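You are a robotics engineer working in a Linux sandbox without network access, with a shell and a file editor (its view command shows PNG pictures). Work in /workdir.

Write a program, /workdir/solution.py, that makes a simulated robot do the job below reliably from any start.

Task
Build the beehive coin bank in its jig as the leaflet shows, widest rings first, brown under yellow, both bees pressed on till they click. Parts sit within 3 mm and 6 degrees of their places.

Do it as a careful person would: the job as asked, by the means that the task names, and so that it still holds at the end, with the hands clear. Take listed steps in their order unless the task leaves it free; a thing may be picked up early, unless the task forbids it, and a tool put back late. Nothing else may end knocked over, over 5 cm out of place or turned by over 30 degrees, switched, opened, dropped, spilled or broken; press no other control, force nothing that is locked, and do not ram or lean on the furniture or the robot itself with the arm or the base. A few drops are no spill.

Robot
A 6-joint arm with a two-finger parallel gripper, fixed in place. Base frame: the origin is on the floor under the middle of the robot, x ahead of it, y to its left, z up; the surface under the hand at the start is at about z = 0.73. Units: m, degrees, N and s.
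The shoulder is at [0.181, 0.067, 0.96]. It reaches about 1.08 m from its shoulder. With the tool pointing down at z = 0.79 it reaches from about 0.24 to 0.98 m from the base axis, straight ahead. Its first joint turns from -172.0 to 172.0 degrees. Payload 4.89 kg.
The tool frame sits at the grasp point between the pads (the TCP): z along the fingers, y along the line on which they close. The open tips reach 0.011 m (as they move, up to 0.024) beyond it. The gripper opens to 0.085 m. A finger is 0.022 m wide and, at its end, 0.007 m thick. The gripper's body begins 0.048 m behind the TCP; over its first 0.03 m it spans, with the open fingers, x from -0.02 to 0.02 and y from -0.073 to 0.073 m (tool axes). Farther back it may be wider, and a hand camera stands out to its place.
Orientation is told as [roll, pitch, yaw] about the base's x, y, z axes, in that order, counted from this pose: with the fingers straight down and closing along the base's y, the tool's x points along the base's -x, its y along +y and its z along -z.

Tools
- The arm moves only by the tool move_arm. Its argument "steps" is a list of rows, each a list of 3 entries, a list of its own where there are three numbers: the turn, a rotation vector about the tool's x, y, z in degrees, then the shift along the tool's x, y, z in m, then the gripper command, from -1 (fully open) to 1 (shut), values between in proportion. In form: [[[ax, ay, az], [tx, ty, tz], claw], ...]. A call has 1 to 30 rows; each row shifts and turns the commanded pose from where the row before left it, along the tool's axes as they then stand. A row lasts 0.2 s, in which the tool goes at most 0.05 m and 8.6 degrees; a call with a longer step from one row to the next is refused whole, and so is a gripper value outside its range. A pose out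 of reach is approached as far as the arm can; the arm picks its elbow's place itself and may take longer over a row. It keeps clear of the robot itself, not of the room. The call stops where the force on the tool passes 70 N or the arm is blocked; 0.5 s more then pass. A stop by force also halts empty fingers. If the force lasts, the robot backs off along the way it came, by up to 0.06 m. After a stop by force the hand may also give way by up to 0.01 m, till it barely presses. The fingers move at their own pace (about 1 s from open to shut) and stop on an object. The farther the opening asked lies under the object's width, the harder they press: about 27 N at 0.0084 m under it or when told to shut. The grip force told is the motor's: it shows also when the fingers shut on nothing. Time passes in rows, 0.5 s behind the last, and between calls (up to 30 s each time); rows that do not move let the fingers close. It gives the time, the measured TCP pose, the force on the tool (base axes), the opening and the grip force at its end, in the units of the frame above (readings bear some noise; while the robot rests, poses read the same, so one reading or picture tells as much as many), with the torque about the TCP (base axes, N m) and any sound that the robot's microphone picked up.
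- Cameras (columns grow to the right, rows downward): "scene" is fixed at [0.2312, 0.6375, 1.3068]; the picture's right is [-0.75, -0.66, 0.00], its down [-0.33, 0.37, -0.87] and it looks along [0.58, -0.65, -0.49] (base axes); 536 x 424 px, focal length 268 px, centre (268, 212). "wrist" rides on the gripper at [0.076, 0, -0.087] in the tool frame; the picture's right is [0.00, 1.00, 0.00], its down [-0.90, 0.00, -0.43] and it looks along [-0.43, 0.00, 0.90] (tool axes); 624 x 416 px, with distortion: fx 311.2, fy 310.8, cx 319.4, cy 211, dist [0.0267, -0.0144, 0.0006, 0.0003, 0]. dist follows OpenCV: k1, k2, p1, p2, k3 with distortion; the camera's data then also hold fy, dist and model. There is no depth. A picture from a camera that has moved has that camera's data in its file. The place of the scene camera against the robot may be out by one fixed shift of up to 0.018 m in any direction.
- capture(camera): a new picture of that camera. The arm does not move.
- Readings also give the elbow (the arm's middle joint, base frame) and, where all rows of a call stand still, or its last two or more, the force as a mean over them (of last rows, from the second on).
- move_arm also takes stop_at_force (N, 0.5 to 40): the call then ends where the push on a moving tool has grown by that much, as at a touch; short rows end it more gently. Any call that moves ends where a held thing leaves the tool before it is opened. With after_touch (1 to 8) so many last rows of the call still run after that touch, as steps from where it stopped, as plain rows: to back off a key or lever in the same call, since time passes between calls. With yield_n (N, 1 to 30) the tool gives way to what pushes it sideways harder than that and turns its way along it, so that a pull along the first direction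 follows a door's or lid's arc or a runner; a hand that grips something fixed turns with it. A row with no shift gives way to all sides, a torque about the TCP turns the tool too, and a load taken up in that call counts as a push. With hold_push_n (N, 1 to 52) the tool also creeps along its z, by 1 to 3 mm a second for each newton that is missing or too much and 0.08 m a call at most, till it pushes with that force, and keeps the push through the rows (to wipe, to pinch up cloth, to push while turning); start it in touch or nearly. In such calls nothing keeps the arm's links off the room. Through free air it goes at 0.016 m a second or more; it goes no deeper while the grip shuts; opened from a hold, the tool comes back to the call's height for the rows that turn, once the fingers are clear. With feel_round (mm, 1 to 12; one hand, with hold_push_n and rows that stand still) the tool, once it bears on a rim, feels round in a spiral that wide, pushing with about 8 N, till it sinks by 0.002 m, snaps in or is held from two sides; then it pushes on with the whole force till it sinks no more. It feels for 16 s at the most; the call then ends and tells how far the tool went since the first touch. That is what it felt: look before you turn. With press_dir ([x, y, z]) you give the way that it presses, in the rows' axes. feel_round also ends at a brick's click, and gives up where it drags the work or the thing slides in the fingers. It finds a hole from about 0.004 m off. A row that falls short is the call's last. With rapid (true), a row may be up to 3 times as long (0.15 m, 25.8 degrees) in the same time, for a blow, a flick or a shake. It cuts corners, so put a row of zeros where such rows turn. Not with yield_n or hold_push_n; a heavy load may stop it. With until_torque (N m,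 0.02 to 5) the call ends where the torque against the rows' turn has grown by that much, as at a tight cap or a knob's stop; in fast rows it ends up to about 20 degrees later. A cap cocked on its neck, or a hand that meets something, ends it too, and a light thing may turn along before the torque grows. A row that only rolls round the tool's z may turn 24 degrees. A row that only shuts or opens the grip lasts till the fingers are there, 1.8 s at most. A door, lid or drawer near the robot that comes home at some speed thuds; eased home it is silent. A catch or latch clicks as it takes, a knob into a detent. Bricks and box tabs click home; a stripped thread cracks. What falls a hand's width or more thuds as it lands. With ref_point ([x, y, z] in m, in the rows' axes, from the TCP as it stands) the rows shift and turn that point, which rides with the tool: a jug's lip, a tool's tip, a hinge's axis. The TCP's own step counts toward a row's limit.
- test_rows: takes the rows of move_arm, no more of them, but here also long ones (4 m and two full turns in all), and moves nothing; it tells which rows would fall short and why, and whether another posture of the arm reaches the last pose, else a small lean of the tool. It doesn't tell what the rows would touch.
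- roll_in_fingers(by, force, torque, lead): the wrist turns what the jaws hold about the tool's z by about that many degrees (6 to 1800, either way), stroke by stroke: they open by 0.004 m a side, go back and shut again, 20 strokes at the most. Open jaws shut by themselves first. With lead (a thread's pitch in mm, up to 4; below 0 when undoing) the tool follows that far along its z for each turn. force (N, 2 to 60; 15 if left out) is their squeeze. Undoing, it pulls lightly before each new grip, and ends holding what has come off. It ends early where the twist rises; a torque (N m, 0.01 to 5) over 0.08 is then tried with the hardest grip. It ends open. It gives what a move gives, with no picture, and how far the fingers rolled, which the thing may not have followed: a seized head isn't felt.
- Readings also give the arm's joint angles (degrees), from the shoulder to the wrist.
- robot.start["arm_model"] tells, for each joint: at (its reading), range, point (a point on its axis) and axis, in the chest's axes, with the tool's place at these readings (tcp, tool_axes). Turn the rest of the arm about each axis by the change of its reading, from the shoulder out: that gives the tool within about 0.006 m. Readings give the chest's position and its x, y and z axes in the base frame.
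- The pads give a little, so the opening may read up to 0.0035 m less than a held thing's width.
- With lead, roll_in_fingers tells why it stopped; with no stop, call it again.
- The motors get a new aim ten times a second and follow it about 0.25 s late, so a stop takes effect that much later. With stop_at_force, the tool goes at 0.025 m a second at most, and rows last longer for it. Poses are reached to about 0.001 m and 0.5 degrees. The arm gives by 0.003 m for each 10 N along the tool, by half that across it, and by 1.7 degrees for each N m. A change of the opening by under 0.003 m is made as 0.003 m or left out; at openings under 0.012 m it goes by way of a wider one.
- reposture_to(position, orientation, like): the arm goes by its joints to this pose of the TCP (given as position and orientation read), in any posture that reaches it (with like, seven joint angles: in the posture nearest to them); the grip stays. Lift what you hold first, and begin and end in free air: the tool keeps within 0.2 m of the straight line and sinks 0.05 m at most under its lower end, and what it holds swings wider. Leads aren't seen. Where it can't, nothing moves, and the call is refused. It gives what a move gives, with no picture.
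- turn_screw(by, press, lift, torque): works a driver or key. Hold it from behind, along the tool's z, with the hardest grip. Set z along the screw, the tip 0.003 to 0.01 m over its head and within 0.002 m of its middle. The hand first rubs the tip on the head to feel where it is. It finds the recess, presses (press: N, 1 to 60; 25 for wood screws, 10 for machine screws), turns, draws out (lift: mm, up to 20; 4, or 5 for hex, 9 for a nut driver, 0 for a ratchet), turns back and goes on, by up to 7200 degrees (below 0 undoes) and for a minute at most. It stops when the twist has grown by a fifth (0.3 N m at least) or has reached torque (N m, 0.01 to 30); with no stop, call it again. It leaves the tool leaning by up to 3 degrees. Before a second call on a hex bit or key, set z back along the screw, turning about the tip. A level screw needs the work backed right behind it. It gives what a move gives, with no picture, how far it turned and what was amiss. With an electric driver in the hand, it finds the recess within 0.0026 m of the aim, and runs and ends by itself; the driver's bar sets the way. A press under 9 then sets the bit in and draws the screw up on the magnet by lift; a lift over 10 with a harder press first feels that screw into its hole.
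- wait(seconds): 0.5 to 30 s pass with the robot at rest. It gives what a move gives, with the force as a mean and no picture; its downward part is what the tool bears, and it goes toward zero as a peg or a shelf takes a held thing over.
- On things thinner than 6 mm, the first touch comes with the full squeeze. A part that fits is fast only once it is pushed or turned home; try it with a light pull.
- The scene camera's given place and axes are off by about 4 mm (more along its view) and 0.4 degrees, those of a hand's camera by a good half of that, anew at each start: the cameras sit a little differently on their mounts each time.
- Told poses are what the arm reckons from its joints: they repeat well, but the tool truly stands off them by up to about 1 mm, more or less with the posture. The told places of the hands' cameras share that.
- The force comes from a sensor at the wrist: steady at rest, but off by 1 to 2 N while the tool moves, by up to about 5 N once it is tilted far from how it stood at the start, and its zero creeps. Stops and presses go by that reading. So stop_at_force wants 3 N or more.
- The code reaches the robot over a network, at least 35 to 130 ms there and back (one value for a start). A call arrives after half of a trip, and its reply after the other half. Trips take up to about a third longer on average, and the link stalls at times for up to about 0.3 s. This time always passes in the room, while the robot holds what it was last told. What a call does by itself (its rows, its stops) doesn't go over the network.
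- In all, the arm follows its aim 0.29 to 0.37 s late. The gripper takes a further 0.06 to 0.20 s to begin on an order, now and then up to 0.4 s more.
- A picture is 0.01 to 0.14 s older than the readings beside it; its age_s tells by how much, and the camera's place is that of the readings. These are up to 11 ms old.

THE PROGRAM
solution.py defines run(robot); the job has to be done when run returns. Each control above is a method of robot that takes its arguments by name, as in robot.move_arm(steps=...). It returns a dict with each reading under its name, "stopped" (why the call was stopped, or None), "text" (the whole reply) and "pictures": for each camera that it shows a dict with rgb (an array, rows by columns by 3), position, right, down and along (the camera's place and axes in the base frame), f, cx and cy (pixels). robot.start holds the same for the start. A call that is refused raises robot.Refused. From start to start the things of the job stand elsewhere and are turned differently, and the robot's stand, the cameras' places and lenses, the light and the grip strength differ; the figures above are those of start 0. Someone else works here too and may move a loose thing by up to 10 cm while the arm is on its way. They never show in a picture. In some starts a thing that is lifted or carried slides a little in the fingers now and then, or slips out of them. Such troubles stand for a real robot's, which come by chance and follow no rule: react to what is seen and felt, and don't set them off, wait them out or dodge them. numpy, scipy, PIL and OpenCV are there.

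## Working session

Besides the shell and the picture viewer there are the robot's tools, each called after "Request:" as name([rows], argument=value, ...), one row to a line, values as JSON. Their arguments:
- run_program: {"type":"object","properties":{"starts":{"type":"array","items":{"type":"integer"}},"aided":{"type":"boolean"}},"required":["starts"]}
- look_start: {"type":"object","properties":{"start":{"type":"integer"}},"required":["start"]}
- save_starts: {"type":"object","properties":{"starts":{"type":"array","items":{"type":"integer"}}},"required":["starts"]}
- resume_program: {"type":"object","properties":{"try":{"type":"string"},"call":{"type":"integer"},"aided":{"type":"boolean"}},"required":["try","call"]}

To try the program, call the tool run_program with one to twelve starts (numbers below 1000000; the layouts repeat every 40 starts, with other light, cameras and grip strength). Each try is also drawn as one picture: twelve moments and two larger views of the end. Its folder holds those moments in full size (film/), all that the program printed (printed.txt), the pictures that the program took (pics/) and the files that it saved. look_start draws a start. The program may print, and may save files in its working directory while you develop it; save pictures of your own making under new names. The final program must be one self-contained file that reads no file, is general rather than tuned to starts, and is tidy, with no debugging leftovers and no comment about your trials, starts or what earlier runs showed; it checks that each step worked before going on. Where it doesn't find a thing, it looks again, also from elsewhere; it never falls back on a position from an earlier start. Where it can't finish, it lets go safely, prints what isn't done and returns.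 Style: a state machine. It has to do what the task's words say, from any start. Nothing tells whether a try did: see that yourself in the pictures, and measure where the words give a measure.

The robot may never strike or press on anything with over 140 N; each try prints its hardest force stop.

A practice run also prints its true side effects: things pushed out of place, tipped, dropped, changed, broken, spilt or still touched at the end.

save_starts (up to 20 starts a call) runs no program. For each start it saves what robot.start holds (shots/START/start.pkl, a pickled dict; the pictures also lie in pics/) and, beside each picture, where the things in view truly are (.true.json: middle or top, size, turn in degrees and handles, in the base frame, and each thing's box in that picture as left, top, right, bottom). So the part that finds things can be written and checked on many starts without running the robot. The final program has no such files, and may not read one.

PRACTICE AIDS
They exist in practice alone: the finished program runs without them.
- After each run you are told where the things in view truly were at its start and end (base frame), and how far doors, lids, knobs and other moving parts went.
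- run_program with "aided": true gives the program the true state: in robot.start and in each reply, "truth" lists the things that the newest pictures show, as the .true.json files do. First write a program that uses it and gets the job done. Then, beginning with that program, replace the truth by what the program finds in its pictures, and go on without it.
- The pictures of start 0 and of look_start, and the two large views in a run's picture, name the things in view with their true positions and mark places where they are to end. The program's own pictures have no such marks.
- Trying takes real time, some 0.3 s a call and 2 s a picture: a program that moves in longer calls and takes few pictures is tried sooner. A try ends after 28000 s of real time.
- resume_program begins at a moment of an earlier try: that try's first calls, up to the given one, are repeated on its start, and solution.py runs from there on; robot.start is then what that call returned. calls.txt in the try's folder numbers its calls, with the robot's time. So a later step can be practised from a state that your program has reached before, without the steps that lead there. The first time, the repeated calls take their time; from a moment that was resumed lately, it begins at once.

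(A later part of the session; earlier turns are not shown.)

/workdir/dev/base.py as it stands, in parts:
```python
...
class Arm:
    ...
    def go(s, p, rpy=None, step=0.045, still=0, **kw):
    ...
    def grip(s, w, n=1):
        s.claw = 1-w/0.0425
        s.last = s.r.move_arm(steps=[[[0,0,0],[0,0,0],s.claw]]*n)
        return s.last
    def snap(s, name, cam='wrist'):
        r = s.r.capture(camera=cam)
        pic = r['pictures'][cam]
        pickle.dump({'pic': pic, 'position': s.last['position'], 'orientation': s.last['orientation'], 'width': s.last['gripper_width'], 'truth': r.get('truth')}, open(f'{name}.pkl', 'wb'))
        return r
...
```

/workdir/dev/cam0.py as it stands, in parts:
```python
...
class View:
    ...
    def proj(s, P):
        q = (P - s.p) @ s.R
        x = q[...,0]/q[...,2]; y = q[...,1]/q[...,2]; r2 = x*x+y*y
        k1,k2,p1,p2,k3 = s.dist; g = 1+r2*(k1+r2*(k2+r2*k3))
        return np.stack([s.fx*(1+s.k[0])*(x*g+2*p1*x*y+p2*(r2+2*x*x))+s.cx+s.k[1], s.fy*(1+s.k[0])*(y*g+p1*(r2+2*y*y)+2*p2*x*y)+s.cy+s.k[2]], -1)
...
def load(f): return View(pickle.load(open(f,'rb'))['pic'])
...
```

View /tmp/a.png

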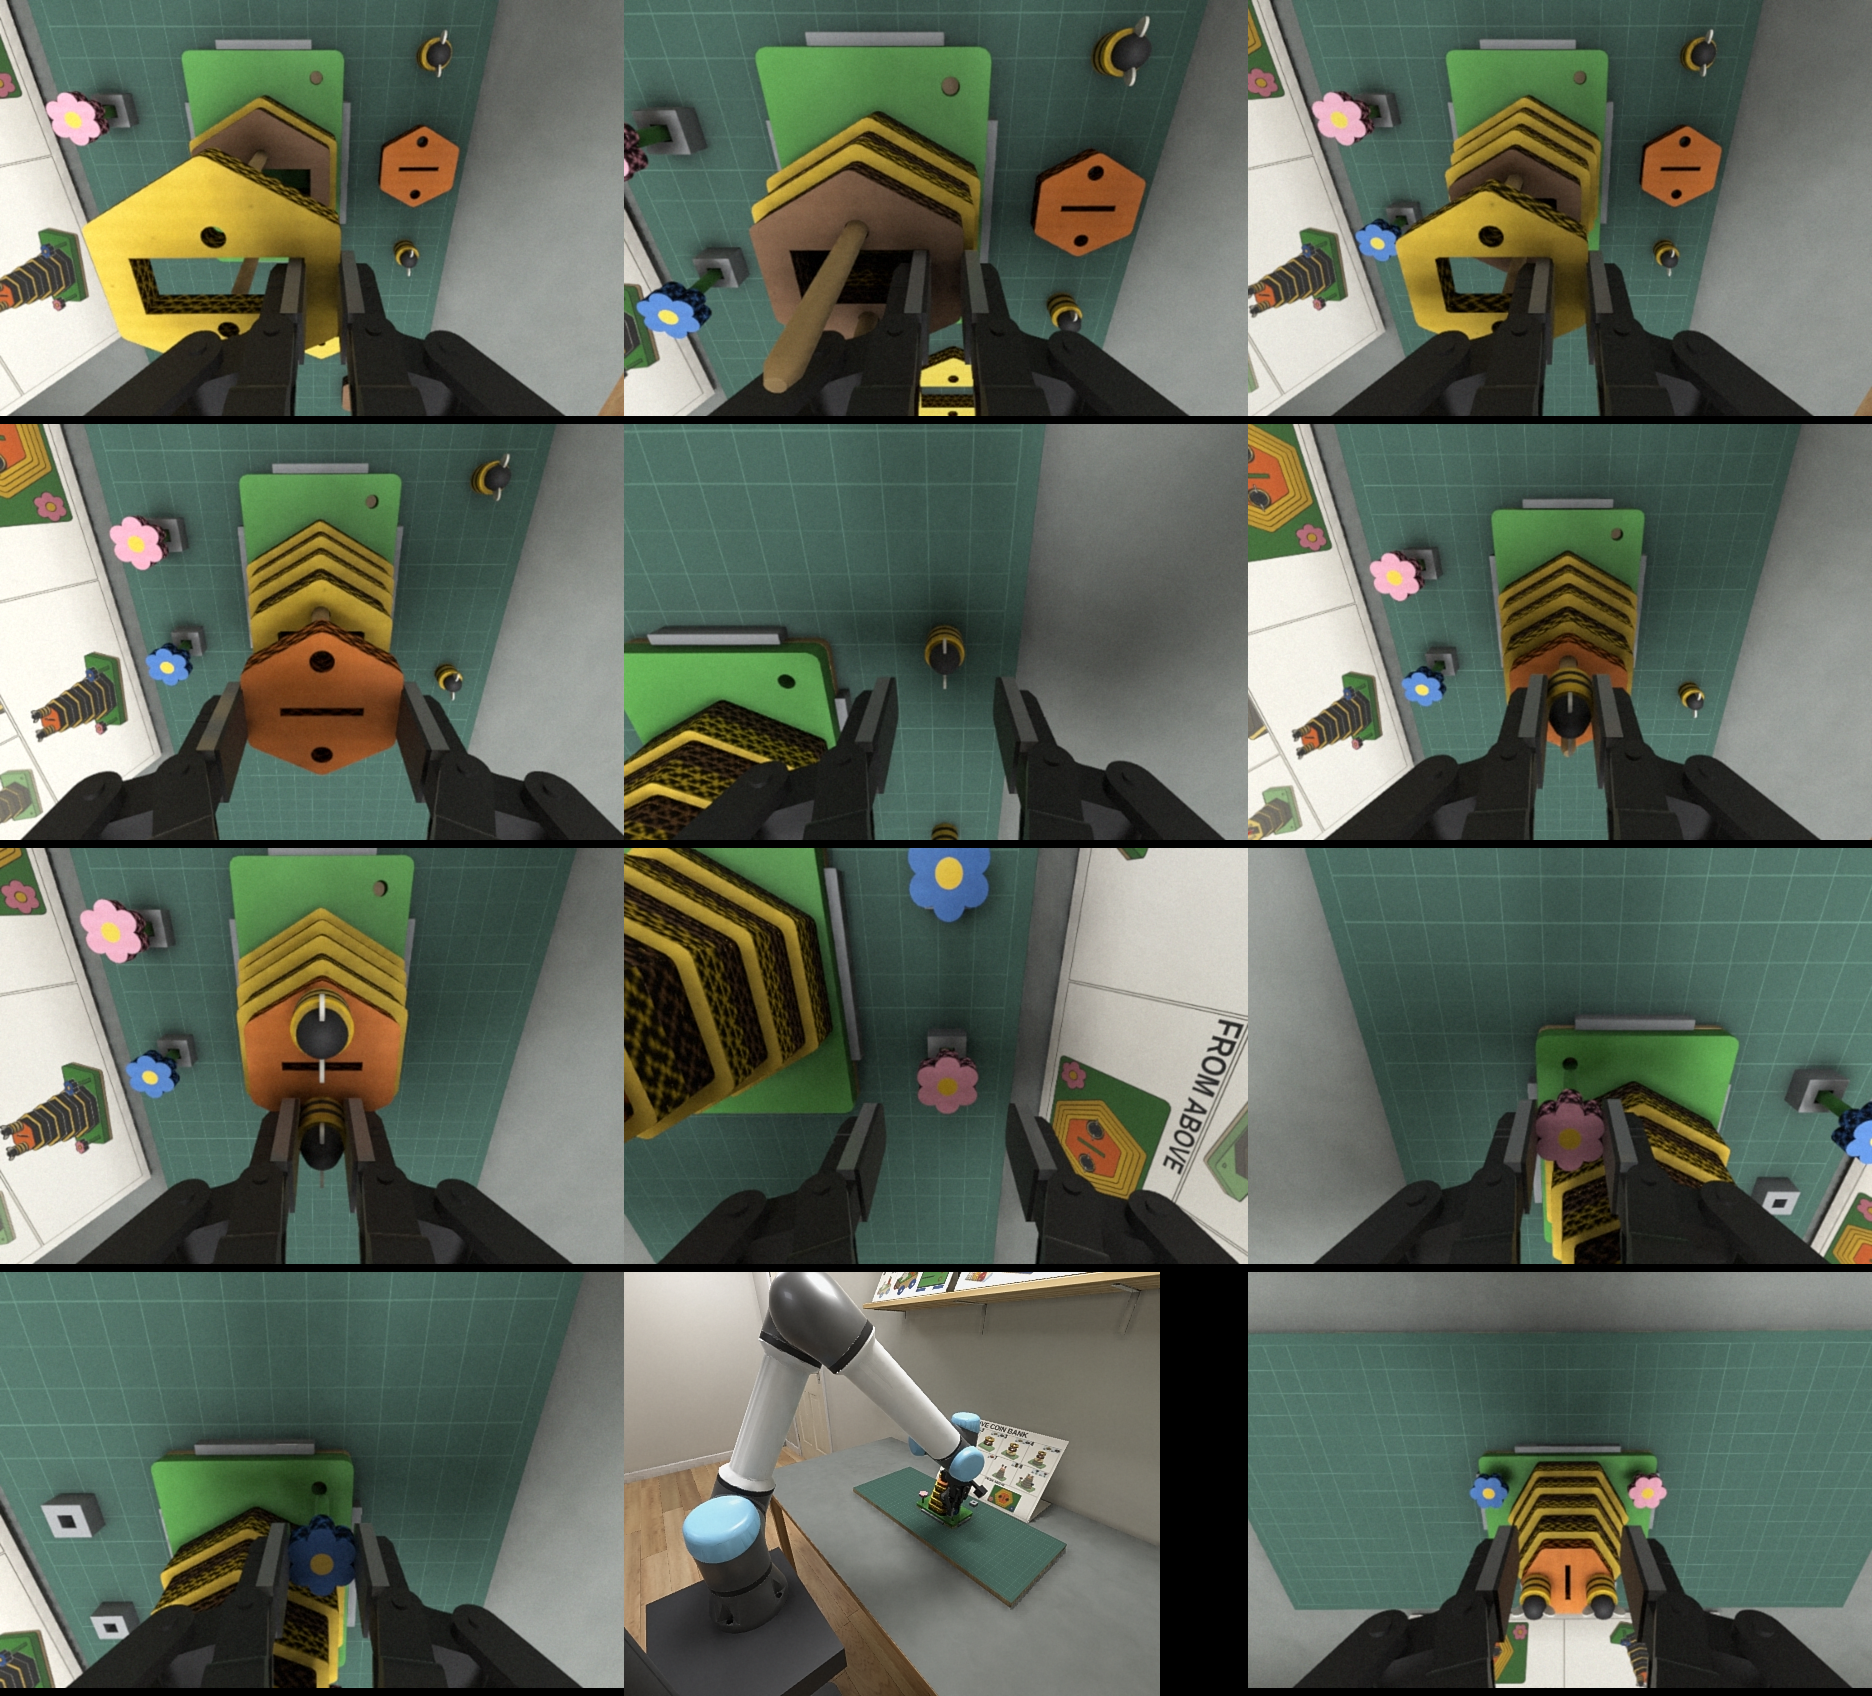

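```bash
cd /workdir
cat > dev/spy.py <<'EOF'
class Spy:
    def __init__(s, robot):
        s._r=robot; s.start=robot.start; s.Refused=robot.Refused; s.log=[]; s.tag=''
    def __getattr__(s, name):
        f=getattr(s._r,name)
        def call(**kw):
            r=f(**kw)
            s.log.append((name,s.tag,kw,{k:v for k,v in r.items() if k!='pictures'}))
            return r
        return call
    def save(s):
        import pickle
        pickle.dump(s.log,open('log.pkl','wb'))
EOF
cat > dev/e5.py <<'EOF'
def run(robot):
    spy=Spy(robot)
    try: job(spy)
    finally: spy.save()
def job(robot):
    a = Arm(robot)
    T={t['name']:t for t in robot.start['truth']}
    c = np.array(T['widest brown ring']['centre'])-[0.045,-0.283,0.756]
    def find(name,near):
        r=robot.capture(camera='scene'); L=[t for t in r['truth'] if t['name']==name and (name!='bee cap' or t['centre'][2]<0.88)]
        if not L:
            r=robot.capture(camera='wrist'); L=[t for t in r['truth'] if t['name']==name and (name!='bee cap' or t['centre'][2]<0.88)]
        if not L: return near,0,{'tilt':90,'centre':[0,0,0]}
        t=min(L,key=lambda t:np.linalg.norm(np.array(t['centre'][:2])-near[:2]))
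        return np.array(t['centre'][:2]+[0]), (t['yaw']+180)%180-90, t
    def ok(): return not (a.last['stopped'] and 'left' in a.last['stopped']) and a.last['finger_force']>5
    names=['widest brown ring','widest yellow ring','wide brown ring','wide yellow ring','narrow brown ring','narrow yellow ring','narrowest brown ring','narrowest yellow ring','slotted hive roof','bee cap','bee cap','pink card flower','blue card flower']
    a.go(c+[-0.04,0,0.96],[0,0,90])
    for k,nm in enumerate(names):
      robot.tag=nm
      ap=(0.058-0.006*(k//2))*np.cos(np.pi/6); off=ap-0.0066 if k<8 else 0
      op,sh,zg,zf,H=[(0.028,0.0105,0.775,0.768+0.012*k+0.027,0.93),(0.075,0.056,0.7725,0.888,0.93),(0.04,0,0.778,0.899,0.95),(0.05,0.024,0.811,0.817,0.99)][0 if k<8 else 1 if k==8 else 2 if k<11 else 3]
      h=c+([-off,0,0] if k<9 else [0,0.022*(2*k-19),0] if k<11 else [-0.036,0.068*(23-2*k),0])
      Y=-90 if k==11 else 90
      p=np.array(T[nm]['centre'][:2]+[0]) if k not in (9,10) else c+[-0.118,0.082*(2*k-19),0]
      if k>=11: a.go(a.cp*[1,1,0]+[0,0,0.96],[0,0,0]); a.go(a.cp,[0,0,Y])
      for att in range(3):
        a.grip(op)
        a.go(a.cp*[1,1,0]+[0,0,0.95]); a.go(p+[-off,0,0.95],[0,0,Y]); a.go(p+[-off,0,zg+0.06])
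        p,yaw,t=find(nm,p)
        if t['tilt']>5 or t['centre'][2]>(0.77 if k<11 else 0.78): break
        if k>=9: yaw=0
        g=p-off*np.array([np.cos(np.radians(yaw)),np.sin(np.radians(yaw)),0])
        a.go(g+[0,0,zg+0.03],[0,0,Y+yaw])
        a.go(g+[0,0,zg],step=0.005,stop_at_force=5)
        a.grip(sh); a.snap(f'grip{k}_{att}')
        if not ok(): continue
        a.go(g+[0,0,H])
        if not ok(): continue
        a.go(h+[0,0,H],[0,0,Y])
        if not ok(): continue
        a.go(h+[0,0,0.922 if k<11 else 0.84],step=0.02,still=1)
        if not ok(): continue
        a.snap(f'hover{k}_{att}')
        a.go(h+[0,0,zf],step=0.004,stop_at_force=6 if k not in (9,10) else 20,still=0)
        a.grip(a.last['gripper_width']+0.01)
        a.go(a.cp*[1,1,0]+[0,0,0.95],step=0.02)
        break
    a.go(c+[-0.08,0,0.96],[0,0,0])
EOF
cat dev/base.py dev/spy.py dev/e5.py > solution.py
```

```text
(no output)
```

Request:
run_program(starts=[0,4,7,13,2,11], aided=true)

```text
start 0: the program ran to its end; ended at 365 s after 256 calls; force stops 0; side effects: none; picture: runs/008_start0/film.png
truly, at the start (base frame, m): widest brown ring middle [0.785, -0.233, 0.756], turned -90.0 degrees; widest yellow ring middle [0.785, 0.333, 0.756], turned -90.0 degrees; wide brown ring middle [0.848, 0.222, 0.756], turned -90.0 degrees; wide yellow ring middle [0.848, -0.122, 0.756], turned -90.0 degrees; narrow brown ring middle [0.7, -0.122, 0.756], turned -90.0 degrees; narrow yellow ring middle [0.7, 0.222, 0.756], turned -90.0 degrees; narrowest brown ring middle [0.64, 0.333, 0.756], turned -90.0 degrees; narrowest yellow ring middle [0.64, -0.233, 0.756], turned -90.0 degrees; slotted hive roof middle [0.622, 0.05, 0.756], turned -90.0 degrees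; pink card flower middle [0.855, 0.005, 0.776], turned -90.0 degrees; blue card flower middle [0.855, 0.095, 0.776], turned -90.0 degrees; bee cap middle [0.622, 0.132, 0.763], turned -90.0 degrees; bee cap middle [0.622, -0.032, 0.763], turned -90.0 degrees
truly, at the end (base frame, m): widest brown ring middle [0.74, 0.047, 0.782], turned -93.0 degrees; widest yellow ring middle [0.739, 0.048, 0.794], turned -93.0 degrees; wide brown ring middle [0.738, 0.049, 0.806], turned -93.0 degrees; wide yellow ring middle [0.737, 0.05, 0.818], turned -93.0 degrees; narrow brown ring middle [0.736, 0.05, 0.83], turned -93.0 degrees; narrow yellow ring middle [0.735, 0.05, 0.842], turned -93.0 degrees; narrowest brown ring middle [0.734, 0.051, 0.854], turned -93.0 degrees; narrowest yellow ring middle [0.733, 0.052, 0.866], turned -93.0 degrees; slotted hive roof middle [0.732, 0.053, 0.878], turned -93.0 degrees; pink card flower middle [0.855, 0.005, 0.776], turned 90.0 degrees; blue card flower middle [0.839, 0.034, 0.76], turned -65.0 degrees; bee cap middle [0.732, 0.075, 0.898], turned -93.0 degrees; bee cap middle [0.73, 0.031, 0.9], turned -93.0 degrees; hive plinth middle [0.737, 0.049, 0.828], turned -93.0 degrees; beehive board middle [0.74, 0.05, 0.747], turned -90.0 degrees; beehive leaflet middle [1.007, -0.014, 0.863], turned -90.0 degrees

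start 4: the program ran to its end; ended at 350 s after 246 calls; force stops 0; side effects: none; picture: runs/008_start4/film.png
truly, at the start (base frame, m): widest brown ring middle [0.885, -0.233, 0.756], turned -90.0 degrees; widest yellow ring middle [0.885, 0.333, 0.756], turned -90.0 degrees; wide brown ring middle [0.948, 0.222, 0.756], turned -90.0 degrees; wide yellow ring middle [0.948, -0.122, 0.756], turned -90.0 degrees; narrow brown ring middle [0.8, -0.122, 0.756], turned -90.0 degrees; narrow yellow ring middle [0.8, 0.222, 0.756], turned -90.0 degrees; narrowest brown ring middle [0.74, 0.333, 0.756], turned -90.0 degrees; narrowest yellow ring middle [0.74, -0.233, 0.756], turned -90.0 degrees; slotted hive roof middle [0.722, 0.05, 0.756], turned -90.0 degrees; pink card flower middle [0.955, 0.005, 0.776], turned -90.0 degrees; blue card flower middle [0.955, 0.095, 0.776], turned -90.0 degrees; bee cap middle [0.722, 0.132, 0.763], turned -90.0 degrees; bee cap middle [0.722, -0.032, 0.763], turned -90.0 degrees
truly, at the end (base frame, m): widest brown ring middle [0.842, 0.049, 0.782], turned -94.0 degrees; widest yellow ring middle [0.841, 0.05, 0.794], turned -94.0 degrees; wide brown ring middle [0.84, 0.05, 0.806], turned -94.0 degrees; wide yellow ring middle [0.839, 0.051, 0.818], turned -94.0 degrees; narrow brown ring middle [0.837, 0.051, 0.83], turned -94.0 degrees; narrow yellow ring middle [0.836, 0.052, 0.842], turned -94.0 degrees; narrowest brown ring middle [0.836, 0.052, 0.854], turned -94.0 degrees; narrowest yellow ring middle [0.835, 0.053, 0.866], turned -94.0 degrees; slotted hive roof middle [0.834, 0.054, 0.878], turned -94.0 degrees; pink card flower middle [0.903, -0.032, 0.76], turned -130.0 degrees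; bee cap middle [0.834, 0.076, 0.898], turned -94.0 degrees; bee cap middle [0.831, 0.032, 0.9], turned -94.0 degrees; hive plinth middle [0.838, 0.051, 0.828], turned -94.0 degrees; beehive board middle [0.84, 0.05, 0.747], turned -90.0 degrees; beehive leaflet middle [1.121, 0.092, 0.863], turned -89.0 degrees

start 7: the program ran to its end; ended at 335 s after 237 calls; force stops 0; side effects: none; picture: runs/008_start7/film.png
truly, at the start (base frame, m): widest brown ring middle [0.785, -0.333, 0.756], turned -90.0 degrees; widest yellow ring middle [0.785, 0.233, 0.756], turned -90.0 degrees; wide brown ring middle [0.848, 0.122, 0.756], turned -90.0 degrees; wide yellow ring middle [0.848, -0.222, 0.756], turned -90.0 degrees; narrow brown ring middle [0.7, -0.222, 0.756], turned -90.0 degrees; narrow yellow ring middle [0.7, 0.122, 0.756], turned -90.0 degrees; narrowest brown ring middle [0.64, 0.233, 0.756], turned -90.0 degrees; narrowest yellow ring middle [0.64, -0.333, 0.756], turned -90.0 degrees; slotted hive roof middle [0.622, -0.05, 0.756], turned -90.0 degrees; pink card flower middle [0.855, -0.095, 0.776], turned -90.0 degrees; blue card flower middle [0.855, -0.005, 0.776], turned -90.0 degrees; bee cap middle [0.622, 0.032, 0.763], turned -90.0 degrees; bee cap middle [0.622, -0.132, 0.763], turned -90.0 degrees; hive plinth middle [0.74, -0.05, 0.82], turned -90.0 degrees
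truly, at the end (base frame, m): widest brown ring middle [0.74, -0.05, 0.774], turned -90.0 degrees; widest yellow ring middle [0.739, -0.05, 0.786], turned -90.0 degrees; wide brown ring middle [0.74, -0.05, 0.798], turned -90.0 degrees; wide yellow ring middle [0.74, -0.051, 0.81], turned -90.0 degrees; narrow brown ring middle [0.74, -0.051, 0.822], turned -90.0 degrees; narrow yellow ring middle [0.74, -0.051, 0.834], turned -90.0 degrees; narrowest brown ring middle [0.74, -0.05, 0.846], turned -90.0 degrees; narrowest yellow ring middle [0.739, -0.051, 0.858], turned -90.0 degrees; slotted hive roof middle [0.74, -0.051, 0.87], turned -90.0 degrees; pink card flower middle [0.817, -0.105, 0.765], turned -72.0 degrees; blue card flower middle [0.855, -0.005, 0.776], turned -90.0 degrees; bee cap middle [0.74, -0.028, 0.891], turned -90.0 degrees; hive plinth middle [0.74, -0.05, 0.82], turned -90.0 degrees; beehive board middle [0.74, -0.05, 0.747], turned -90.0 degrees; beehive leaflet middle [1.02, -0.04, 0.863], turned -88.0 degrees

start 13: the program ran to its end; ended at 322 s after 237 calls; force stops 0; side effects: hive base was pushed out of place; hive ring is still touched; picture: runs/008_start13/film.png
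truly, at the start (base frame, m): widest brown ring middle [0.735, -0.233, 0.756], turned -90.0 degrees; widest yellow ring middle [0.735, 0.333, 0.756], turned -90.0 degrees; wide brown ring middle [0.798, 0.222, 0.756], turned -90.0 degrees; wide yellow ring middle [0.798, -0.122, 0.756], turned -90.0 degrees; narrow brown ring middle [0.65, -0.122, 0.756], turned -90.0 degrees; narrow yellow ring middle [0.65, 0.222, 0.756], turned -90.0 degrees; narrowest brown ring middle [0.59, 0.333, 0.756], turned -90.0 degrees; narrowest yellow ring middle [0.59, -0.233, 0.756], turned -90.0 degrees; slotted hive roof middle [0.572, 0.05, 0.756], turned -90.0 degrees; pink card flower middle [0.805, 0.005, 0.776], turned -90.0 degrees; blue card flower middle [0.805, 0.095, 0.776], turned -90.0 degrees; bee cap middle [0.572, 0.132, 0.763], turned -90.0 degrees; bee cap middle [0.572, -0.032, 0.763], turned -90.0 degrees; hive plinth middle [0.69, 0.05, 0.82], turned -90.0 degrees; beehive board middle [0.69, 0.05, 0.747], turned -90.0 degrees
truly, at the end (base frame, m): widest brown ring middle [0.679, 0.048, 0.795], turned -89.0 degrees; widest yellow ring middle [0.675, 0.048, 0.807], turned -89.0 degrees; wide brown ring middle [0.671, 0.048, 0.818], turned -89.0 degrees; wide yellow ring middle [0.667, 0.047, 0.829], turned -89.0 degrees; narrow brown ring middle [0.662, 0.046, 0.84], turned -89.0 degrees; narrow yellow ring middle [0.658, 0.045, 0.852], turned -89.0 degrees; narrowest brown ring middle [0.654, 0.045, 0.863], turned -89.0 degrees; narrowest yellow ring middle [0.649, 0.044, 0.875], turned -89.0 degrees; slotted hive roof middle [0.645, 0.044, 0.886], turned -89.0 degrees; pink card flower middle [0.853, 0.005, 0.769], turned 90.0 degrees; blue card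 flower middle [0.854, 0.218, 0.759], turned -35.0 degrees; bee cap middle [0.638, 0.065, 0.905], turned -89.0 degrees; bee cap middle [0.639, 0.021, 0.904], turned -89.0 degrees; hive plinth middle [0.664, 0.047, 0.838], turned -89.0 degrees; beehive board middle [0.69, 0.05, 0.747], turned -90.0 degrees; beehive leaflet middle [0.955, 0.05, 0.863], turned -90.0 degrees

start 2: the program ran to its end; ended at 330 s after 237 calls; force stops 0; side effects: hive blue is still touched; picture: runs/008_start2/film.png
truly, at the start (base frame, m): widest brown ring middle [0.835, -0.333, 0.756], turned -90.0 degrees; widest yellow ring middle [0.835, 0.233, 0.756], turned -90.0 degrees; wide brown ring middle [0.898, 0.122, 0.756], turned -90.0 degrees; wide yellow ring middle [0.898, -0.222, 0.756], turned -90.0 degrees; narrow brown ring middle [0.75, -0.222, 0.756], turned -90.0 degrees; narrow yellow ring middle [0.75, 0.122, 0.756], turned -90.0 degrees; narrowest brown ring middle [0.69, 0.233, 0.756], turned -90.0 degrees; narrowest yellow ring middle [0.69, -0.333, 0.756], turned -90.0 degrees; slotted hive roof middle [0.672, -0.05, 0.756], turned -90.0 degrees; pink card flower middle [0.905, -0.095, 0.776], turned -90.0 degrees; blue card flower middle [0.905, -0.005, 0.776], turned -90.0 degrees; bee cap middle [0.672, 0.032, 0.763], turned -90.0 degrees
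truly, at the end (base frame, m): widest brown ring middle [0.791, -0.051, 0.782], turned -92.0 degrees; widest yellow ring middle [0.79, -0.05, 0.794], turned -92.0 degrees; wide brown ring middle [0.789, -0.049, 0.806], turned -92.0 degrees; wide yellow ring middle [0.788, -0.049, 0.818], turned -92.0 degrees; narrow brown ring middle [0.786, -0.048, 0.83], turned -92.0 degrees; narrow yellow ring middle [0.785, -0.047, 0.842], turned -92.0 degrees; narrowest brown ring middle [0.784, -0.047, 0.854], turned -92.0 degrees; narrowest yellow ring middle [0.783, -0.046, 0.866], turned -92.0 degrees; slotted hive roof middle [0.783, -0.045, 0.878], turned -93.0 degrees; pink card flower middle [0.946, -0.085, 0.757], turned 107.0 degrees; blue card flower middle [0.731, -0.061, 0.934], turned -174.0 degrees; bee cap middle [0.782, -0.023, 0.898], turned -93.0 degrees; bee cap middle [0.78, -0.067, 0.9], turned -92.0 degrees; hive plinth middle [0.787, -0.049, 0.828], turned -92.0 degrees; beehive board middle [0.79, -0.05, 0.747], turned -90.0 degrees; beehive leaflet middle [1.061, -0.069, 0.863], turned -90.0 degrees

start 11: the program ran to its end; ended at 346 s after 247 calls; force stops 0; side effects: hive base was pushed out of place; hive ring is still touched; picture: runs/008_start11/film.png
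truly, at the start (base frame, m): widest brown ring middle [0.785, -0.283, 0.756], turned -90.0 degrees; widest yellow ring middle [0.785, 0.283, 0.756], turned -90.0 degrees; wide brown ring middle [0.848, 0.172, 0.756], turned -90.0 degrees; wide yellow ring middle [0.848, -0.172, 0.756], turned -90.0 degrees; narrow brown ring middle [0.7, -0.172, 0.756], turned -90.0 degrees; narrow yellow ring middle [0.7, 0.172, 0.756], turned -90.0 degrees; narrowest brown ring middle [0.64, 0.283, 0.756], turned -90.0 degrees; narrowest yellow ring middle [0.64, -0.283, 0.756], turned -90.0 degrees; slotted hive roof middle [0.622, 0.0, 0.756], turned -90.0 degrees; pink card flower middle [0.855, -0.045, 0.776], turned -90.0 degrees; blue card flower middle [0.855, 0.045, 0.776], turned -90.0 degrees; bee cap middle [0.622, 0.082, 0.763], turned -90.0 degrees; bee cap middle [0.622, -0.082, 0.763], turned -90.0 degrees
truly, at the end (base frame, m): widest brown ring middle [0.727, -0.001, 0.797], turned -90.0 degrees; widest yellow ring middle [0.721, -0.001, 0.807], turned -90.0 degrees; wide brown ring middle [0.715, -0.001, 0.818], turned -90.0 degrees; wide yellow ring middle [0.71, -0.001, 0.828], turned -90.0 degrees; narrow brown ring middle [0.704, -0.001, 0.839], turned -90.0 degrees; narrow yellow ring middle [0.699, -0.001, 0.85], turned -90.0 degrees; narrowest brown ring middle [0.693, -0.001, 0.86], turned -90.0 degrees; narrowest yellow ring middle [0.687, -0.002, 0.872], turned -90.0 degrees; slotted hive roof middle [0.682, -0.002, 0.883], turned -90.0 degrees; pink card flower middle [0.83, -0.047, 0.767], turned 97.0 degrees; blue card flower middle [0.653, 0.161, 0.76], turned 152.0 degrees; bee cap middle [0.673, 0.021, 0.9], turned -90.0 degrees; bee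 cap middle [0.673, -0.023, 0.9], turned -90.0 degrees; hive plinth middle [0.706, -0.001, 0.837], turned -90.0 degrees; beehive board middle [0.74, 0.0, 0.747], turned -90.0 degrees; beehive leaflet middle [1.013, -0.015, 0.863], turned -90.0 degrees
```

```bash
cd /workdir; cat > dev/events.py <<'EOF'
import pickle,sys,numpy as np
from scipy.spatial.transform import Rotation as Rot
R0=np.diag([-1.,1,-1])
for d in sys.argv[1:]:
    L=pickle.load(open(d+'/log.pkl','rb')); print('==',d)
    prev={}; pos=None; rel0=None
    for i,(name,tag,kw,r) in enumerate(L):
        if 'position' in r: pos=np.array(r['position']); ori=r['orientation']; ff=r['finger_force']; clk=r['clock']
        heard=[l for l in r['text'].split('\n') if l.startswith('heard')]
        if (heard and 'snap' not in heard[0]) or (r.get('stopped') and 'as much' not in r['stopped']): print(i+1,clk,tag,pos,ori[2],r['gripper_width'],ff,heard,(r['stopped'] or '')[:50])
        if name=='capture':
            for t in r['truth']:
                n=t['name']; c=np.array(t['centre'])
                if n==tag and ff>5 and np.linalg.norm(c-pos)<0.06:
                    rel=np.r_[(c-pos)*1000,t['tilt'],(t['yaw']-ori[2]+90)%180-90]
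                    if rel0 is not None and rel0[0]==n and rel0[2]>i-6 and (np.abs(rel-rel0[1])>1.6).any(): print('   slide',n,rel0[1].round(1),rel.round(1))
                    rel0=(n,rel,i)
                elif n in prev and n!='bee cap' and np.linalg.norm(c-prev[n])>0.003 and not(n!=tag and c[2]>0.77 and 'flower' not in n): print('   moved',i+1,n,'during',tag,prev[n],c,t['yaw'],t['tilt'])
                prev[n]=c
EOF
python3 dev/events.py runs/008_start0 runs/008_start7 runs/008_start13 | cut -c1-170
```

```text
== runs/008_start0
   moved 27 widest yellow ring during widest yellow ring [0.785 0.333 0.756] [0.812 0.325 0.756] -90.0 0
   slide narrowest brown ring [ 28.    1.1 -20.7   0.   -0.1] [ 27.9   1.6 -26.3   1.   -0.1]
133 206.3 narrowest yellow ring [ 0.6119 -0.2332  0.9081] 90.2 0.0105 0.0 [] stopped in row 4: the held thing left the tool; th
   slide bee cap [  0.    0.  -15.4   0.   -0.2] [  1.  -44.  -31.4   0.   -0.2]
   moved 213 pink card flower during pink card flower [0.854 0.005 0.776] [0.857 0.005 0.776] -90.0 5
229 332.8 blue card flower [0.8538 0.0055 0.959 ] 90.2 0.0508 0.2 ['heard: thud'] 
   moved 242 blue card flower during blue card flower [0.854 0.095 0.776] [0.857 0.095 0.776] -90.0 5
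254 361.4 blue card flower [0.8523 0.0955 0.8092] 90.2 0.0284 9.7 [] stopped in row 1: the held thing left the tool; th
256 364.7 blue card flower [0.6582 0.05   0.9579] 0.2 0.024 0.1 [] stopped in row 12: the held thing left the tool; t
== runs/008_start7
   slide bee cap [  0.1  -0.5 -17.5   0.    0. ] [  0.1 -44.5 -33.5   0.    0. ]
197 286.7 pink card flower [ 0.8547 -0.0947  0.813 ] -90.1 0.0249 2.1 [] stopped in row 1: the held thing left the tool; th
206 296.8 pink card flower [ 0.8547 -0.0949  0.813 ] -90.1 0.0281 0.1 [] stopped in row 1: the held thing left the tool; th
208 298.2 blue card flower [ 0.8545 -0.0947  0.8629] -59.8 0.0244 0.1 [] stopped in row 5: the held thing left the tool; th
   moved 214 pink card flower during blue card flower [ 0.855 -0.095  0.776] [ 0.817 -0.105  0.765] -72.0 60
== runs/008_start13
   slide bee cap [  0.5   0.3 -16.9   0.    0.1] [  0.5 -43.7 -32.9   0.    0.1]
210 293.4 blue card flower [0.8045 0.0052 0.9609] 89.8 0.0503 0.0 ['heard: thud, thud'] 
   moved 214 pink card flower during blue card flower [0.805 0.005 0.776] [0.853 0.005 0.769] 90.0 99
237 322.3 blue card flower [0.6981 0.071  0.8923] 40.4 0.0248 0.2 [] stopped in row 7: the held thing left the tool; th
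```

```bash
cd /workdir; cat > dev/show.py <<'EOF'
import pickle,sys,numpy as np
L=pickle.load(open(sys.argv[1]+'/log.pkl','rb'))
for i in range(int(sys.argv[2])-1,min(len(L),int(sys.argv[3]))):
    name,tag,kw,r=L[i]
    pat=sys.argv[4] if len(sys.argv)>4 else None
    tr=[(t['centre'],t['yaw'],t['tilt']) for t in r.get('truth') or [] if pat and pat in t['name']]
    heard=[l for l in r['text'].split('\n') if l.startswith('heard')]
    if 'position' in r: print(i+1,r['clock'],r['position'],r['orientation'],r['wrist_force'],r['gripper_width'],r['finger_force'],*heard,(r['stopped'] or '')[11:45],*tr)
    else: print(i+1,name,*tr)
EOF
python3 dev/show.py runs/008_start13 196 212 pink | sed 's/, /,/g'; python3 dev/show.py runs/008_start0 130 137 "narrowest yellow" | sed 's/, /,/g'
```

```text
196 275.1 [0.8046,0.0052,0.8122] [0.0,0.0,-90.0] [-0.5,-0.1,-0.4] 0.0496 0.0  ([0.805,0.005,0.776],-90.0,0)
197 276.5 [0.8047,0.0052,0.8126] [0.0,0.0,-90.0] [-0.3,0.0,0.3] 0.0252 3.5  ([0.805,0.005,0.776],-90.0,0)
198 capture ([0.805,0.005,0.776],-90.0,0)
199 278.1 [0.8046,0.0052,0.8126] [0.0,0.0,-90.0] [-0.8,-0.2,-0.6] 0.0503 0.0  ([0.805,0.005,0.776],-90.0,1)
200 279.6 [0.8044,0.0054,0.9521] [0.1,0.0,-90.0] [-0.8,-0.3,-0.7] 0.0503 0.0  ([0.805,0.005,0.776],-90.0,0)
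201 280.4 [0.8045,0.0053,0.9516] [0.0,0.0,-90.0] [-0.8,-0.2,-0.5] 0.0503 0.2  ([0.805,0.005,0.776],-90.0,0)
202 281.5 [0.8044,0.0051,0.8721] [0.0,0.0,-90.0] [-0.1,-0.3,0.1] 0.0507 0.0  ([0.805,0.005,0.776],-90.0,0)
203 capture ([0.805,0.005,0.776],-90.0,0)
204 282.4 [0.8049,0.0051,0.8426] [0.0,0.0,-90.0] [0.1,-0.3,0.1] 0.0503 0.2  ([0.805,0.005,0.776],-90.0,0)
205 284.5 [0.8046,0.0052,0.8117] [0.0,0.0,-90.0] [0.1,-0.6,-0.4] 0.0503 0.0  ([0.805,0.005,0.776],-90.0,0)
206 286.0 [0.8045,0.0051,0.8122] [0.0,0.0,-90.0] [0.1,-0.2,1.1] 0.0248 2.5  ([0.805,0.005,0.776],-90.0,1)
207 capture ([0.805,0.005,0.776],-90.0,1)
208 289.1 [0.8044,0.005,0.9607] [-0.2,0.2,-0.1] [-0.5,0.0,-0.7] 0.0248 2.6  ([0.804,0.006,0.925],0.0,1)
209 292.2 [0.8045,0.0052,0.9609] [0.1,-0.2,89.8] [-0.3,-0.2,-0.6] 0.0248 2.7  ([0.804,0.005,0.925],90.0,1)
210 293.4 [0.8045,0.0052,0.9609] [0.1,-0.2,89.8] [-0.3,0.0,-0.7] 0.0503 0.0 heard: thud,thud  ([0.853,0.005,0.769],90.0,99)
211 294.3 [0.8047,0.0052,0.9511] [0.1,-0.2,89.8] [-0.1,-0.2,-0.1] 0.0503 0.1  ([0.853,0.005,0.769],90.0,99)
212 295.5 [0.804,0.0952,0.9507] [0.1,-0.1,89.8] [-0.2,-0.9,-0.6] 0.0503 0.1  ([0.853,0.005,0.769],90.0,99)
130 202.4 [0.6119,-0.2334,0.7748] [0.1,0.1,90.2] [0.1,0.4,0.0] 0.0281 0.0  ([0.64,-0.233,0.756],-90.0,0)
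131 204.8 [0.6119,-0.2333,0.7748] [0.1,0.1,90.2] [0.1,0.3,0.0] 0.0127 16.2  ([0.64,-0.233,0.756],-90.0,0)
132 capture ([0.64,-0.233,0.756],-90.0,0)
133 206.3 [0.6119,-0.2332,0.9081] [0.0,-0.1,90.2] [0.1,0.6,-0.4] 0.0105 0.0 row 4: the held thing left the too ([0.64,-0.233,0.756],-90.0,0)
134 207.7 [0.612,-0.2332,0.908] [0.1,-0.1,90.2] [0.3,0.8,-0.2] 0.0284 0.1  ([0.64,-0.233,0.756],-90.0,0)
135 208.6 [0.6118,-0.2331,0.9503] [0.1,-0.1,90.2] [-0.1,0.4,-0.4] 0.0284 0.0  ([0.64,-0.233,0.756],-90.0,0)
136 209.6 [0.6118,-0.2331,0.9501] [0.1,-0.1,90.2] [0.2,0.3,-0.9] 0.0284 0.1  ([0.64,-0.233,0.756],-90.0,0)
137 210.9 [0.6118,-0.233,0.8353] [0.2,-0.2,90.2] [0.3,0.2,-0.2] 0.0284 0.1  ([0.64,-0.233,0.756],-90.0,0)
```

```bash
cd /workdir; python3 dev/events.py runs/008_start4 runs/008_start2 runs/008_start11 | grep -v "slide bee cap.*-4[34]\." | cut -c1-170;  python3 dev/show.py runs/008_start0 105 119 "narrowest brown" | sed 's/, /,/g'; python3 dev/show.py runs/008_start7 158 182 "bee cap" | sed 's/, /,/g' | cut -c1-200 | head -5
```

```text
== runs/008_start4
   moved 75 narrow brown ring during narrow brown ring [ 0.8   -0.122  0.756] [ 0.853 -0.104  0.756] -94.0 0
   moved 212 pink card flower during pink card flower [0.954 0.005 0.776] [0.957 0.005 0.776] -90.0 5
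   moved 223 pink card flower during blue card flower [0.955 0.005 0.776] [ 0.903 -0.02   0.77 ] 117.0 100
== runs/008_start2
210 297.2 blue card flower [ 0.9066 -0.0956  0.9602] 89.7 0.0499 0.1 ['heard: thud'] 
   moved 214 pink card flower during blue card flower [ 0.906 -0.095  0.776] [ 0.946 -0.086  0.757] 107.0 122
235 326.5 blue card flower [ 0.9052 -0.0061  0.8108] 89.7 0.0257 6.8 [] stopped in row 1: the held thing left the tool; th
== runs/008_start11
   slide widest yellow ring [ 43.8  -0.3 -18.4   0.    0. ] [ 44.   -0.2 -22.4   1.    0. ]
44 69.8 wide brown ring [0.8094 0.1724 0.9291] 90.0 0.0099 0.1 ['heard: thud'] stopped in row 4: the held thing left the tool; th
220 314.6 blue card flower [ 0.8553 -0.0447  0.9615] 89.9 0.0504 0.0 ['heard: thud'] 
   moved 224 pink card flower during blue card flower [ 0.855 -0.045  0.776] [ 0.83  -0.047  0.767] 97.0 55
247 346.3 blue card flower [0.7282 0.0169 0.909 ] 31.6 0.0237 0.1 [] stopped in row 8: the held thing left the tool; th
105 165.2 [0.7067,0.0497,0.8563] [0.1,0.0,90.1] [0.2,0.6,0.1] 0.0127 16.0  ([0.64,0.333,0.756],-90.0,0)
106 166.8 [0.7067,0.0497,0.8564] [0.1,0.0,90.1] [0.1,0.6,0.2] 0.0227 0.0  ([0.64,0.333,0.756],-90.0,0)
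107 168.5 [0.7065,0.0496,0.9515] [0.1,0.0,90.1] [0.0,0.6,-0.1] 0.0227 0.1  ([0.64,0.333,0.756],-90.0,0)
108 169.6 [0.7066,0.0496,0.9514] [0.1,0.0,90.1] [-0.1,0.5,-0.1] 0.0281 0.1  ([0.64,0.333,0.756],-90.0,0)
109 170.6 [0.7066,0.0496,0.9513] [0.1,0.0,90.1] [-0.1,0.6,-0.1] 0.0281 0.1  ([0.64,0.333,0.756],-90.0,0)
110 172.9 [0.6119,0.3332,0.9513] [0.2,0.1,90.1] [0.6,0.0,-0.2] 0.0281 0.1  ([0.64,0.333,0.756],-90.0,0)
111 174.3 [0.6123,0.3322,0.8367] [0.2,0.1,90.1] [0.2,0.5,-0.1] 0.0281 0.0  ([0.64,0.333,0.756],-90.0,0)
112 capture ([0.64,0.333,0.756],-90.0,0)
113 175.4 [0.6122,0.3323,0.8064] [0.2,0.1,90.1] [0.2,0.4,-0.3] 0.0281 0.0  ([0.64,0.333,0.756],-90.0,0)
114 177.5 [0.6121,0.332,0.7768] [0.1,0.0,90.1] [-0.2,0.3,0.1] 0.0281 0.1  ([0.64,0.333,0.756],-90.0,0)
115 179.7 [0.612,0.3319,0.7767] [0.1,0.0,90.1] [0.0,0.4,0.3] 0.0127 15.6  ([0.64,0.333,0.756],-90.0,0)
116 capture ([0.64,0.333,0.756],-90.0,0)
117 181.4 [0.6121,0.3319,0.9322] [0.2,0.1,90.1] [0.2,0.8,-0.2] 0.0127 15.5  ([0.64,0.333,0.912],-90.0,0)
118 184.4 [0.7122,0.0509,0.9317] [0.1,0.0,90.1] [-0.1,0.7,-0.3] 0.0127 16.2  ([0.74,0.052,0.905],-90.0,1)
119 186.5 [0.7121,0.0494,0.9233] [0.1,0.0,90.1] [0.6,0.4,-0.4] 0.0127 15.8  ([0.74,0.051,0.897],-90.0,1)
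158 235.8 [0.7398,-0.0724,0.9242] [-0.1,-0.1,90.0] [0.2,-0.3,-0.2] 0.0183 45.0  ([0.622,0.032,0.763],-90.0,0) ([0.74,-0.073,0.907],-90.0,0)
159 capture ([0.622,0.032,0.763],-90.0,0) ([0.74,-0.073,0.907],-90.0,0)
160 237.8 [0.7403,-0.0717,0.9076] [-0.1,0.0,90.0] [-1.3,0.5,12.6] 0.0183 44.6 heard: snap  ([0.622,0.032,0.763],-90.0,0) ([0.74,-0.072,0.891],-90.0,0)
161 239.3 [0.7403,-0.0717,0.9075] [-0.1,-0.1,90.0] [0.8,-1.4,0.1] 0.0287 0.0  ([0.622,0.032,0.763],-90.0,0) ([0.74,-0.072,0.891],-90.0,0)
162 240.6 [0.74,-0.0716,0.9525] [-0.1,-0.1,90.0] [0.4,-0.5,-1.1] 0.0287 0.1  ([0.622,0.032,0.763],-90.0,0) ([0.74,-0.072,0.891],-90.0,0)
```

```bash
cd /workdir
python3 dev/show.py runs/008_start11 43 50 "wide brown" | sed 's/, /,/g' | cut -c1-200
python3 - <<'EOF'
import sys,json; sys.path.insert(0,'/workdir/dev')
from cam0 import *
np.set_printoptions(precision=2,suppress=True,linewidth=170)
pts={'mat':[(-0.1,0.17,0.75),(-0.1,-0.17,0.75),(-0.13,0.2,0.75),(-0.13,-0.2,0.75),(0.03,0.16,0.75),(0.03,-0.16,.75)],'plinth':[(-0.035,0.04,0.768),(-0.035,-0.04,0.768),(-0.04,0,0.768)],
'yellow':[(-0.1,-0.283+0.032,0.762),(-0.04,0.172+0.035,0.762),(-0.04,0.172-0.035,0.762)],'brown':[(-0.1,0.283-0.032,0.762),(-0.04,-0.172+0.035,0.762),(-0.04,-0.172-0.035,0.762)],'orange':[(-0.13,0.012,0.762),(-0.13,-0.012,0.762),(-0.105,0.012,0.762)],'table':[(-0.22,0,0.73),(-0.22,0.1,0.73),(-0.22,-0.1,0.73)]}
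for cam in ('wrist','scene'):
  S={k:[] for k in pts}
  for s in range(40):
    st=pickle.load(open(f'/workdir/shots/{s}/start.pkl','rb')); v=View(st['pictures'][cam])
    t=json.load(open(f'/workdir/shots/{s}/pics/000_scene.true.json'))['things'][0]; c=np.array(t['centre'])-[0.045,-0.283,0.756]
    im=cv2.blur(v.img,(3,3)); row={}
    for k,P in pts.items():
        uv=np.round(v.proj(np.array(P)+c)).astype(int); h,w=im.shape[:2]
        ok=(uv[:,0]>2)&(uv[:,0]<w-2)&(uv[:,1]>2)&(uv[:,1]<h-2)
        if cam=='wrist': ok&=(uv[:,1]<245)|((uv[:,0]>225)&(uv[:,0]<415))
        if ok.sum()>=2: row[k]=np.median(im[uv[ok,1],uv[ok,0]],0)
    for k in row:
        x=row[k]; hsv=cv2.cvtColor((x/255)[None,None].astype(np.float32),cv2.COLOR_RGB2HSV)[0,0]
        m=row.get('mat',x*np.nan)
        S[k].append(np.r_[hsv,np.log(x[0]/x[1]),np.log(x[2]/x[1]),np.log(x[0]/x[1]*m[1]/m[0]),np.log(x[2]/x[1]*m[1]/m[2])])
  for k in S:
    A=np.array(S[k]); print(cam,k,len(A),'lo',np.nanpercentile(A,4,0),'med',np.nanmedian(A,0),'hi',np.nanpercentile(A,96,0))
EOF
```

```text
43 capture ([0.848,0.172,0.756],-90.0,0)
44 69.8 [0.8094,0.1724,0.9291] [0.1,-0.2,90.0] [0.2,0.0,-0.9] 0.0099 0.1 heard: thud row 4: the held thing left the too ([0.847,0.172,0.756],-90.0,0)
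45 71.2 [0.8094,0.1724,0.9292] [0.1,-0.2,90.0] [0.1,0.0,-0.8] 0.0281 0.1  ([0.847,0.172,0.756],-90.0,0)
46 72.2 [0.8095,0.1723,0.9504] [0.0,-0.2,90.0] [0.4,-0.1,-0.5] 0.0281 0.1  ([0.847,0.172,0.756],-90.0,0)
47 73.1 [0.8095,0.1723,0.9501] [0.1,-0.2,90.0] [0.3,0.1,-0.3] 0.0281 0.0  ([0.847,0.172,0.756],-90.0,0)
48 74.5 [0.8097,0.1726,0.8347] [0.1,-0.2,90.0] [0.2,-0.2,0.3] 0.0281 0.1  ([0.847,0.172,0.756],-90.0,0)
49 capture ([0.847,0.172,0.756],-90.0,0)
50 75.6 [0.8084,0.1731,0.8053] [0.1,-0.2,90.0] [0.1,-0.2,0.8] 0.0281 0.0  ([0.847,0.172,0.756],-90.0,0)
wrist mat 34 lo [129.45   0.21   0.35  -0.36  -0.2    0.     0.  ] med [151.02   0.28   0.41  -0.32  -0.14   0.     0.  ] hi [162.95   0.3    0.5   -0.24  -0.09   0.     0.  ]
wrist plinth 19 lo [99.8   0.49  0.59 -0.56 -0.79 -0.22 -0.62] med [107.69   0.52   0.68  -0.52  -0.73  -0.21  -0.6 ] hi [111.08   0.55   0.78  -0.44  -0.67  -0.17  -0.56]
wrist yellow 15 lo [44.88  0.55  0.8   0.04 -1.02  0.34 -0.87] med [48.27  0.65  0.96  0.14 -0.92  0.45 -0.79] hi [55.79  0.7   1.    0.19 -0.74  0.49 -0.59]
wrist brown 20 lo [25.96  0.37  0.51  0.21 -0.36  0.55 -0.18] med [27.06  0.43  0.61  0.27 -0.29  0.59 -0.16] hi [30.38  0.49  0.69  0.31 -0.25  0.61 -0.13]
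wrist orange 24 lo [25.03  0.65  0.82  0.41 -0.79  0.74 -0.63] med [26.64  0.7   0.93  0.5  -0.71  0.81 -0.58] hi [28.93  0.74  1.    0.57 -0.63  0.86 -0.47]
wrist table 34 lo [40.92  0.04  0.45 -0.06 -0.13  0.29  0.05] med [71.75  0.07  0.54 -0.01 -0.07  0.3   0.07] hi [141.47   0.17   0.65   0.05  -0.03   0.32   0.08]
scene mat 40 lo [111.15   0.19   0.32  -0.33  -0.26   0.     0.  ] med [145.64   0.25   0.4   -0.29  -0.16   0.     0.  ] hi [156.92   0.28   0.48  -0.19  -0.12   0.     0.  ]
scene plinth 40 lo [95.93  0.11  0.38 -0.56 -0.77 -0.24 -0.63] med [105.83   0.51   0.61  -0.48  -0.72  -0.19  -0.54] hi [113.5    0.53   0.76  -0.11  -0.12   0.12   0.07]
scene yellow 40 lo [44.2   0.26  0.3  -0.21 -1.04  0.04 -0.9 ] med [52.29  0.56  0.62  0.08 -0.74  0.37 -0.58] hi [114.56   0.7    0.92   0.18  -0.25   0.49  -0.05]
scene brown 40 lo [23.7   0.16  0.23 -0.26 -0.32 -0.01 -0.16] med [33.64  0.32  0.43  0.16 -0.25  0.47 -0.09] hi [133.24   0.45   0.58   0.29  -0.14   0.59   0.03]
scene orange 40 lo [22.94  0.16  0.33 -0.08 -0.76  0.15 -0.62] med [27.02  0.66  0.7   0.45 -0.61  0.73 -0.44] hi [89.12  0.74  0.94  0.58 -0.18  0.9   0.01]
scene table 40 lo [43.92  0.04  0.43 -0.04 -0.15  0.19  0.06] med [60.68  0.08  0.53 -0.   -0.08  0.29  0.07] hi [107.69   0.15   0.64   0.03  -0.04   0.32   0.17]
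```

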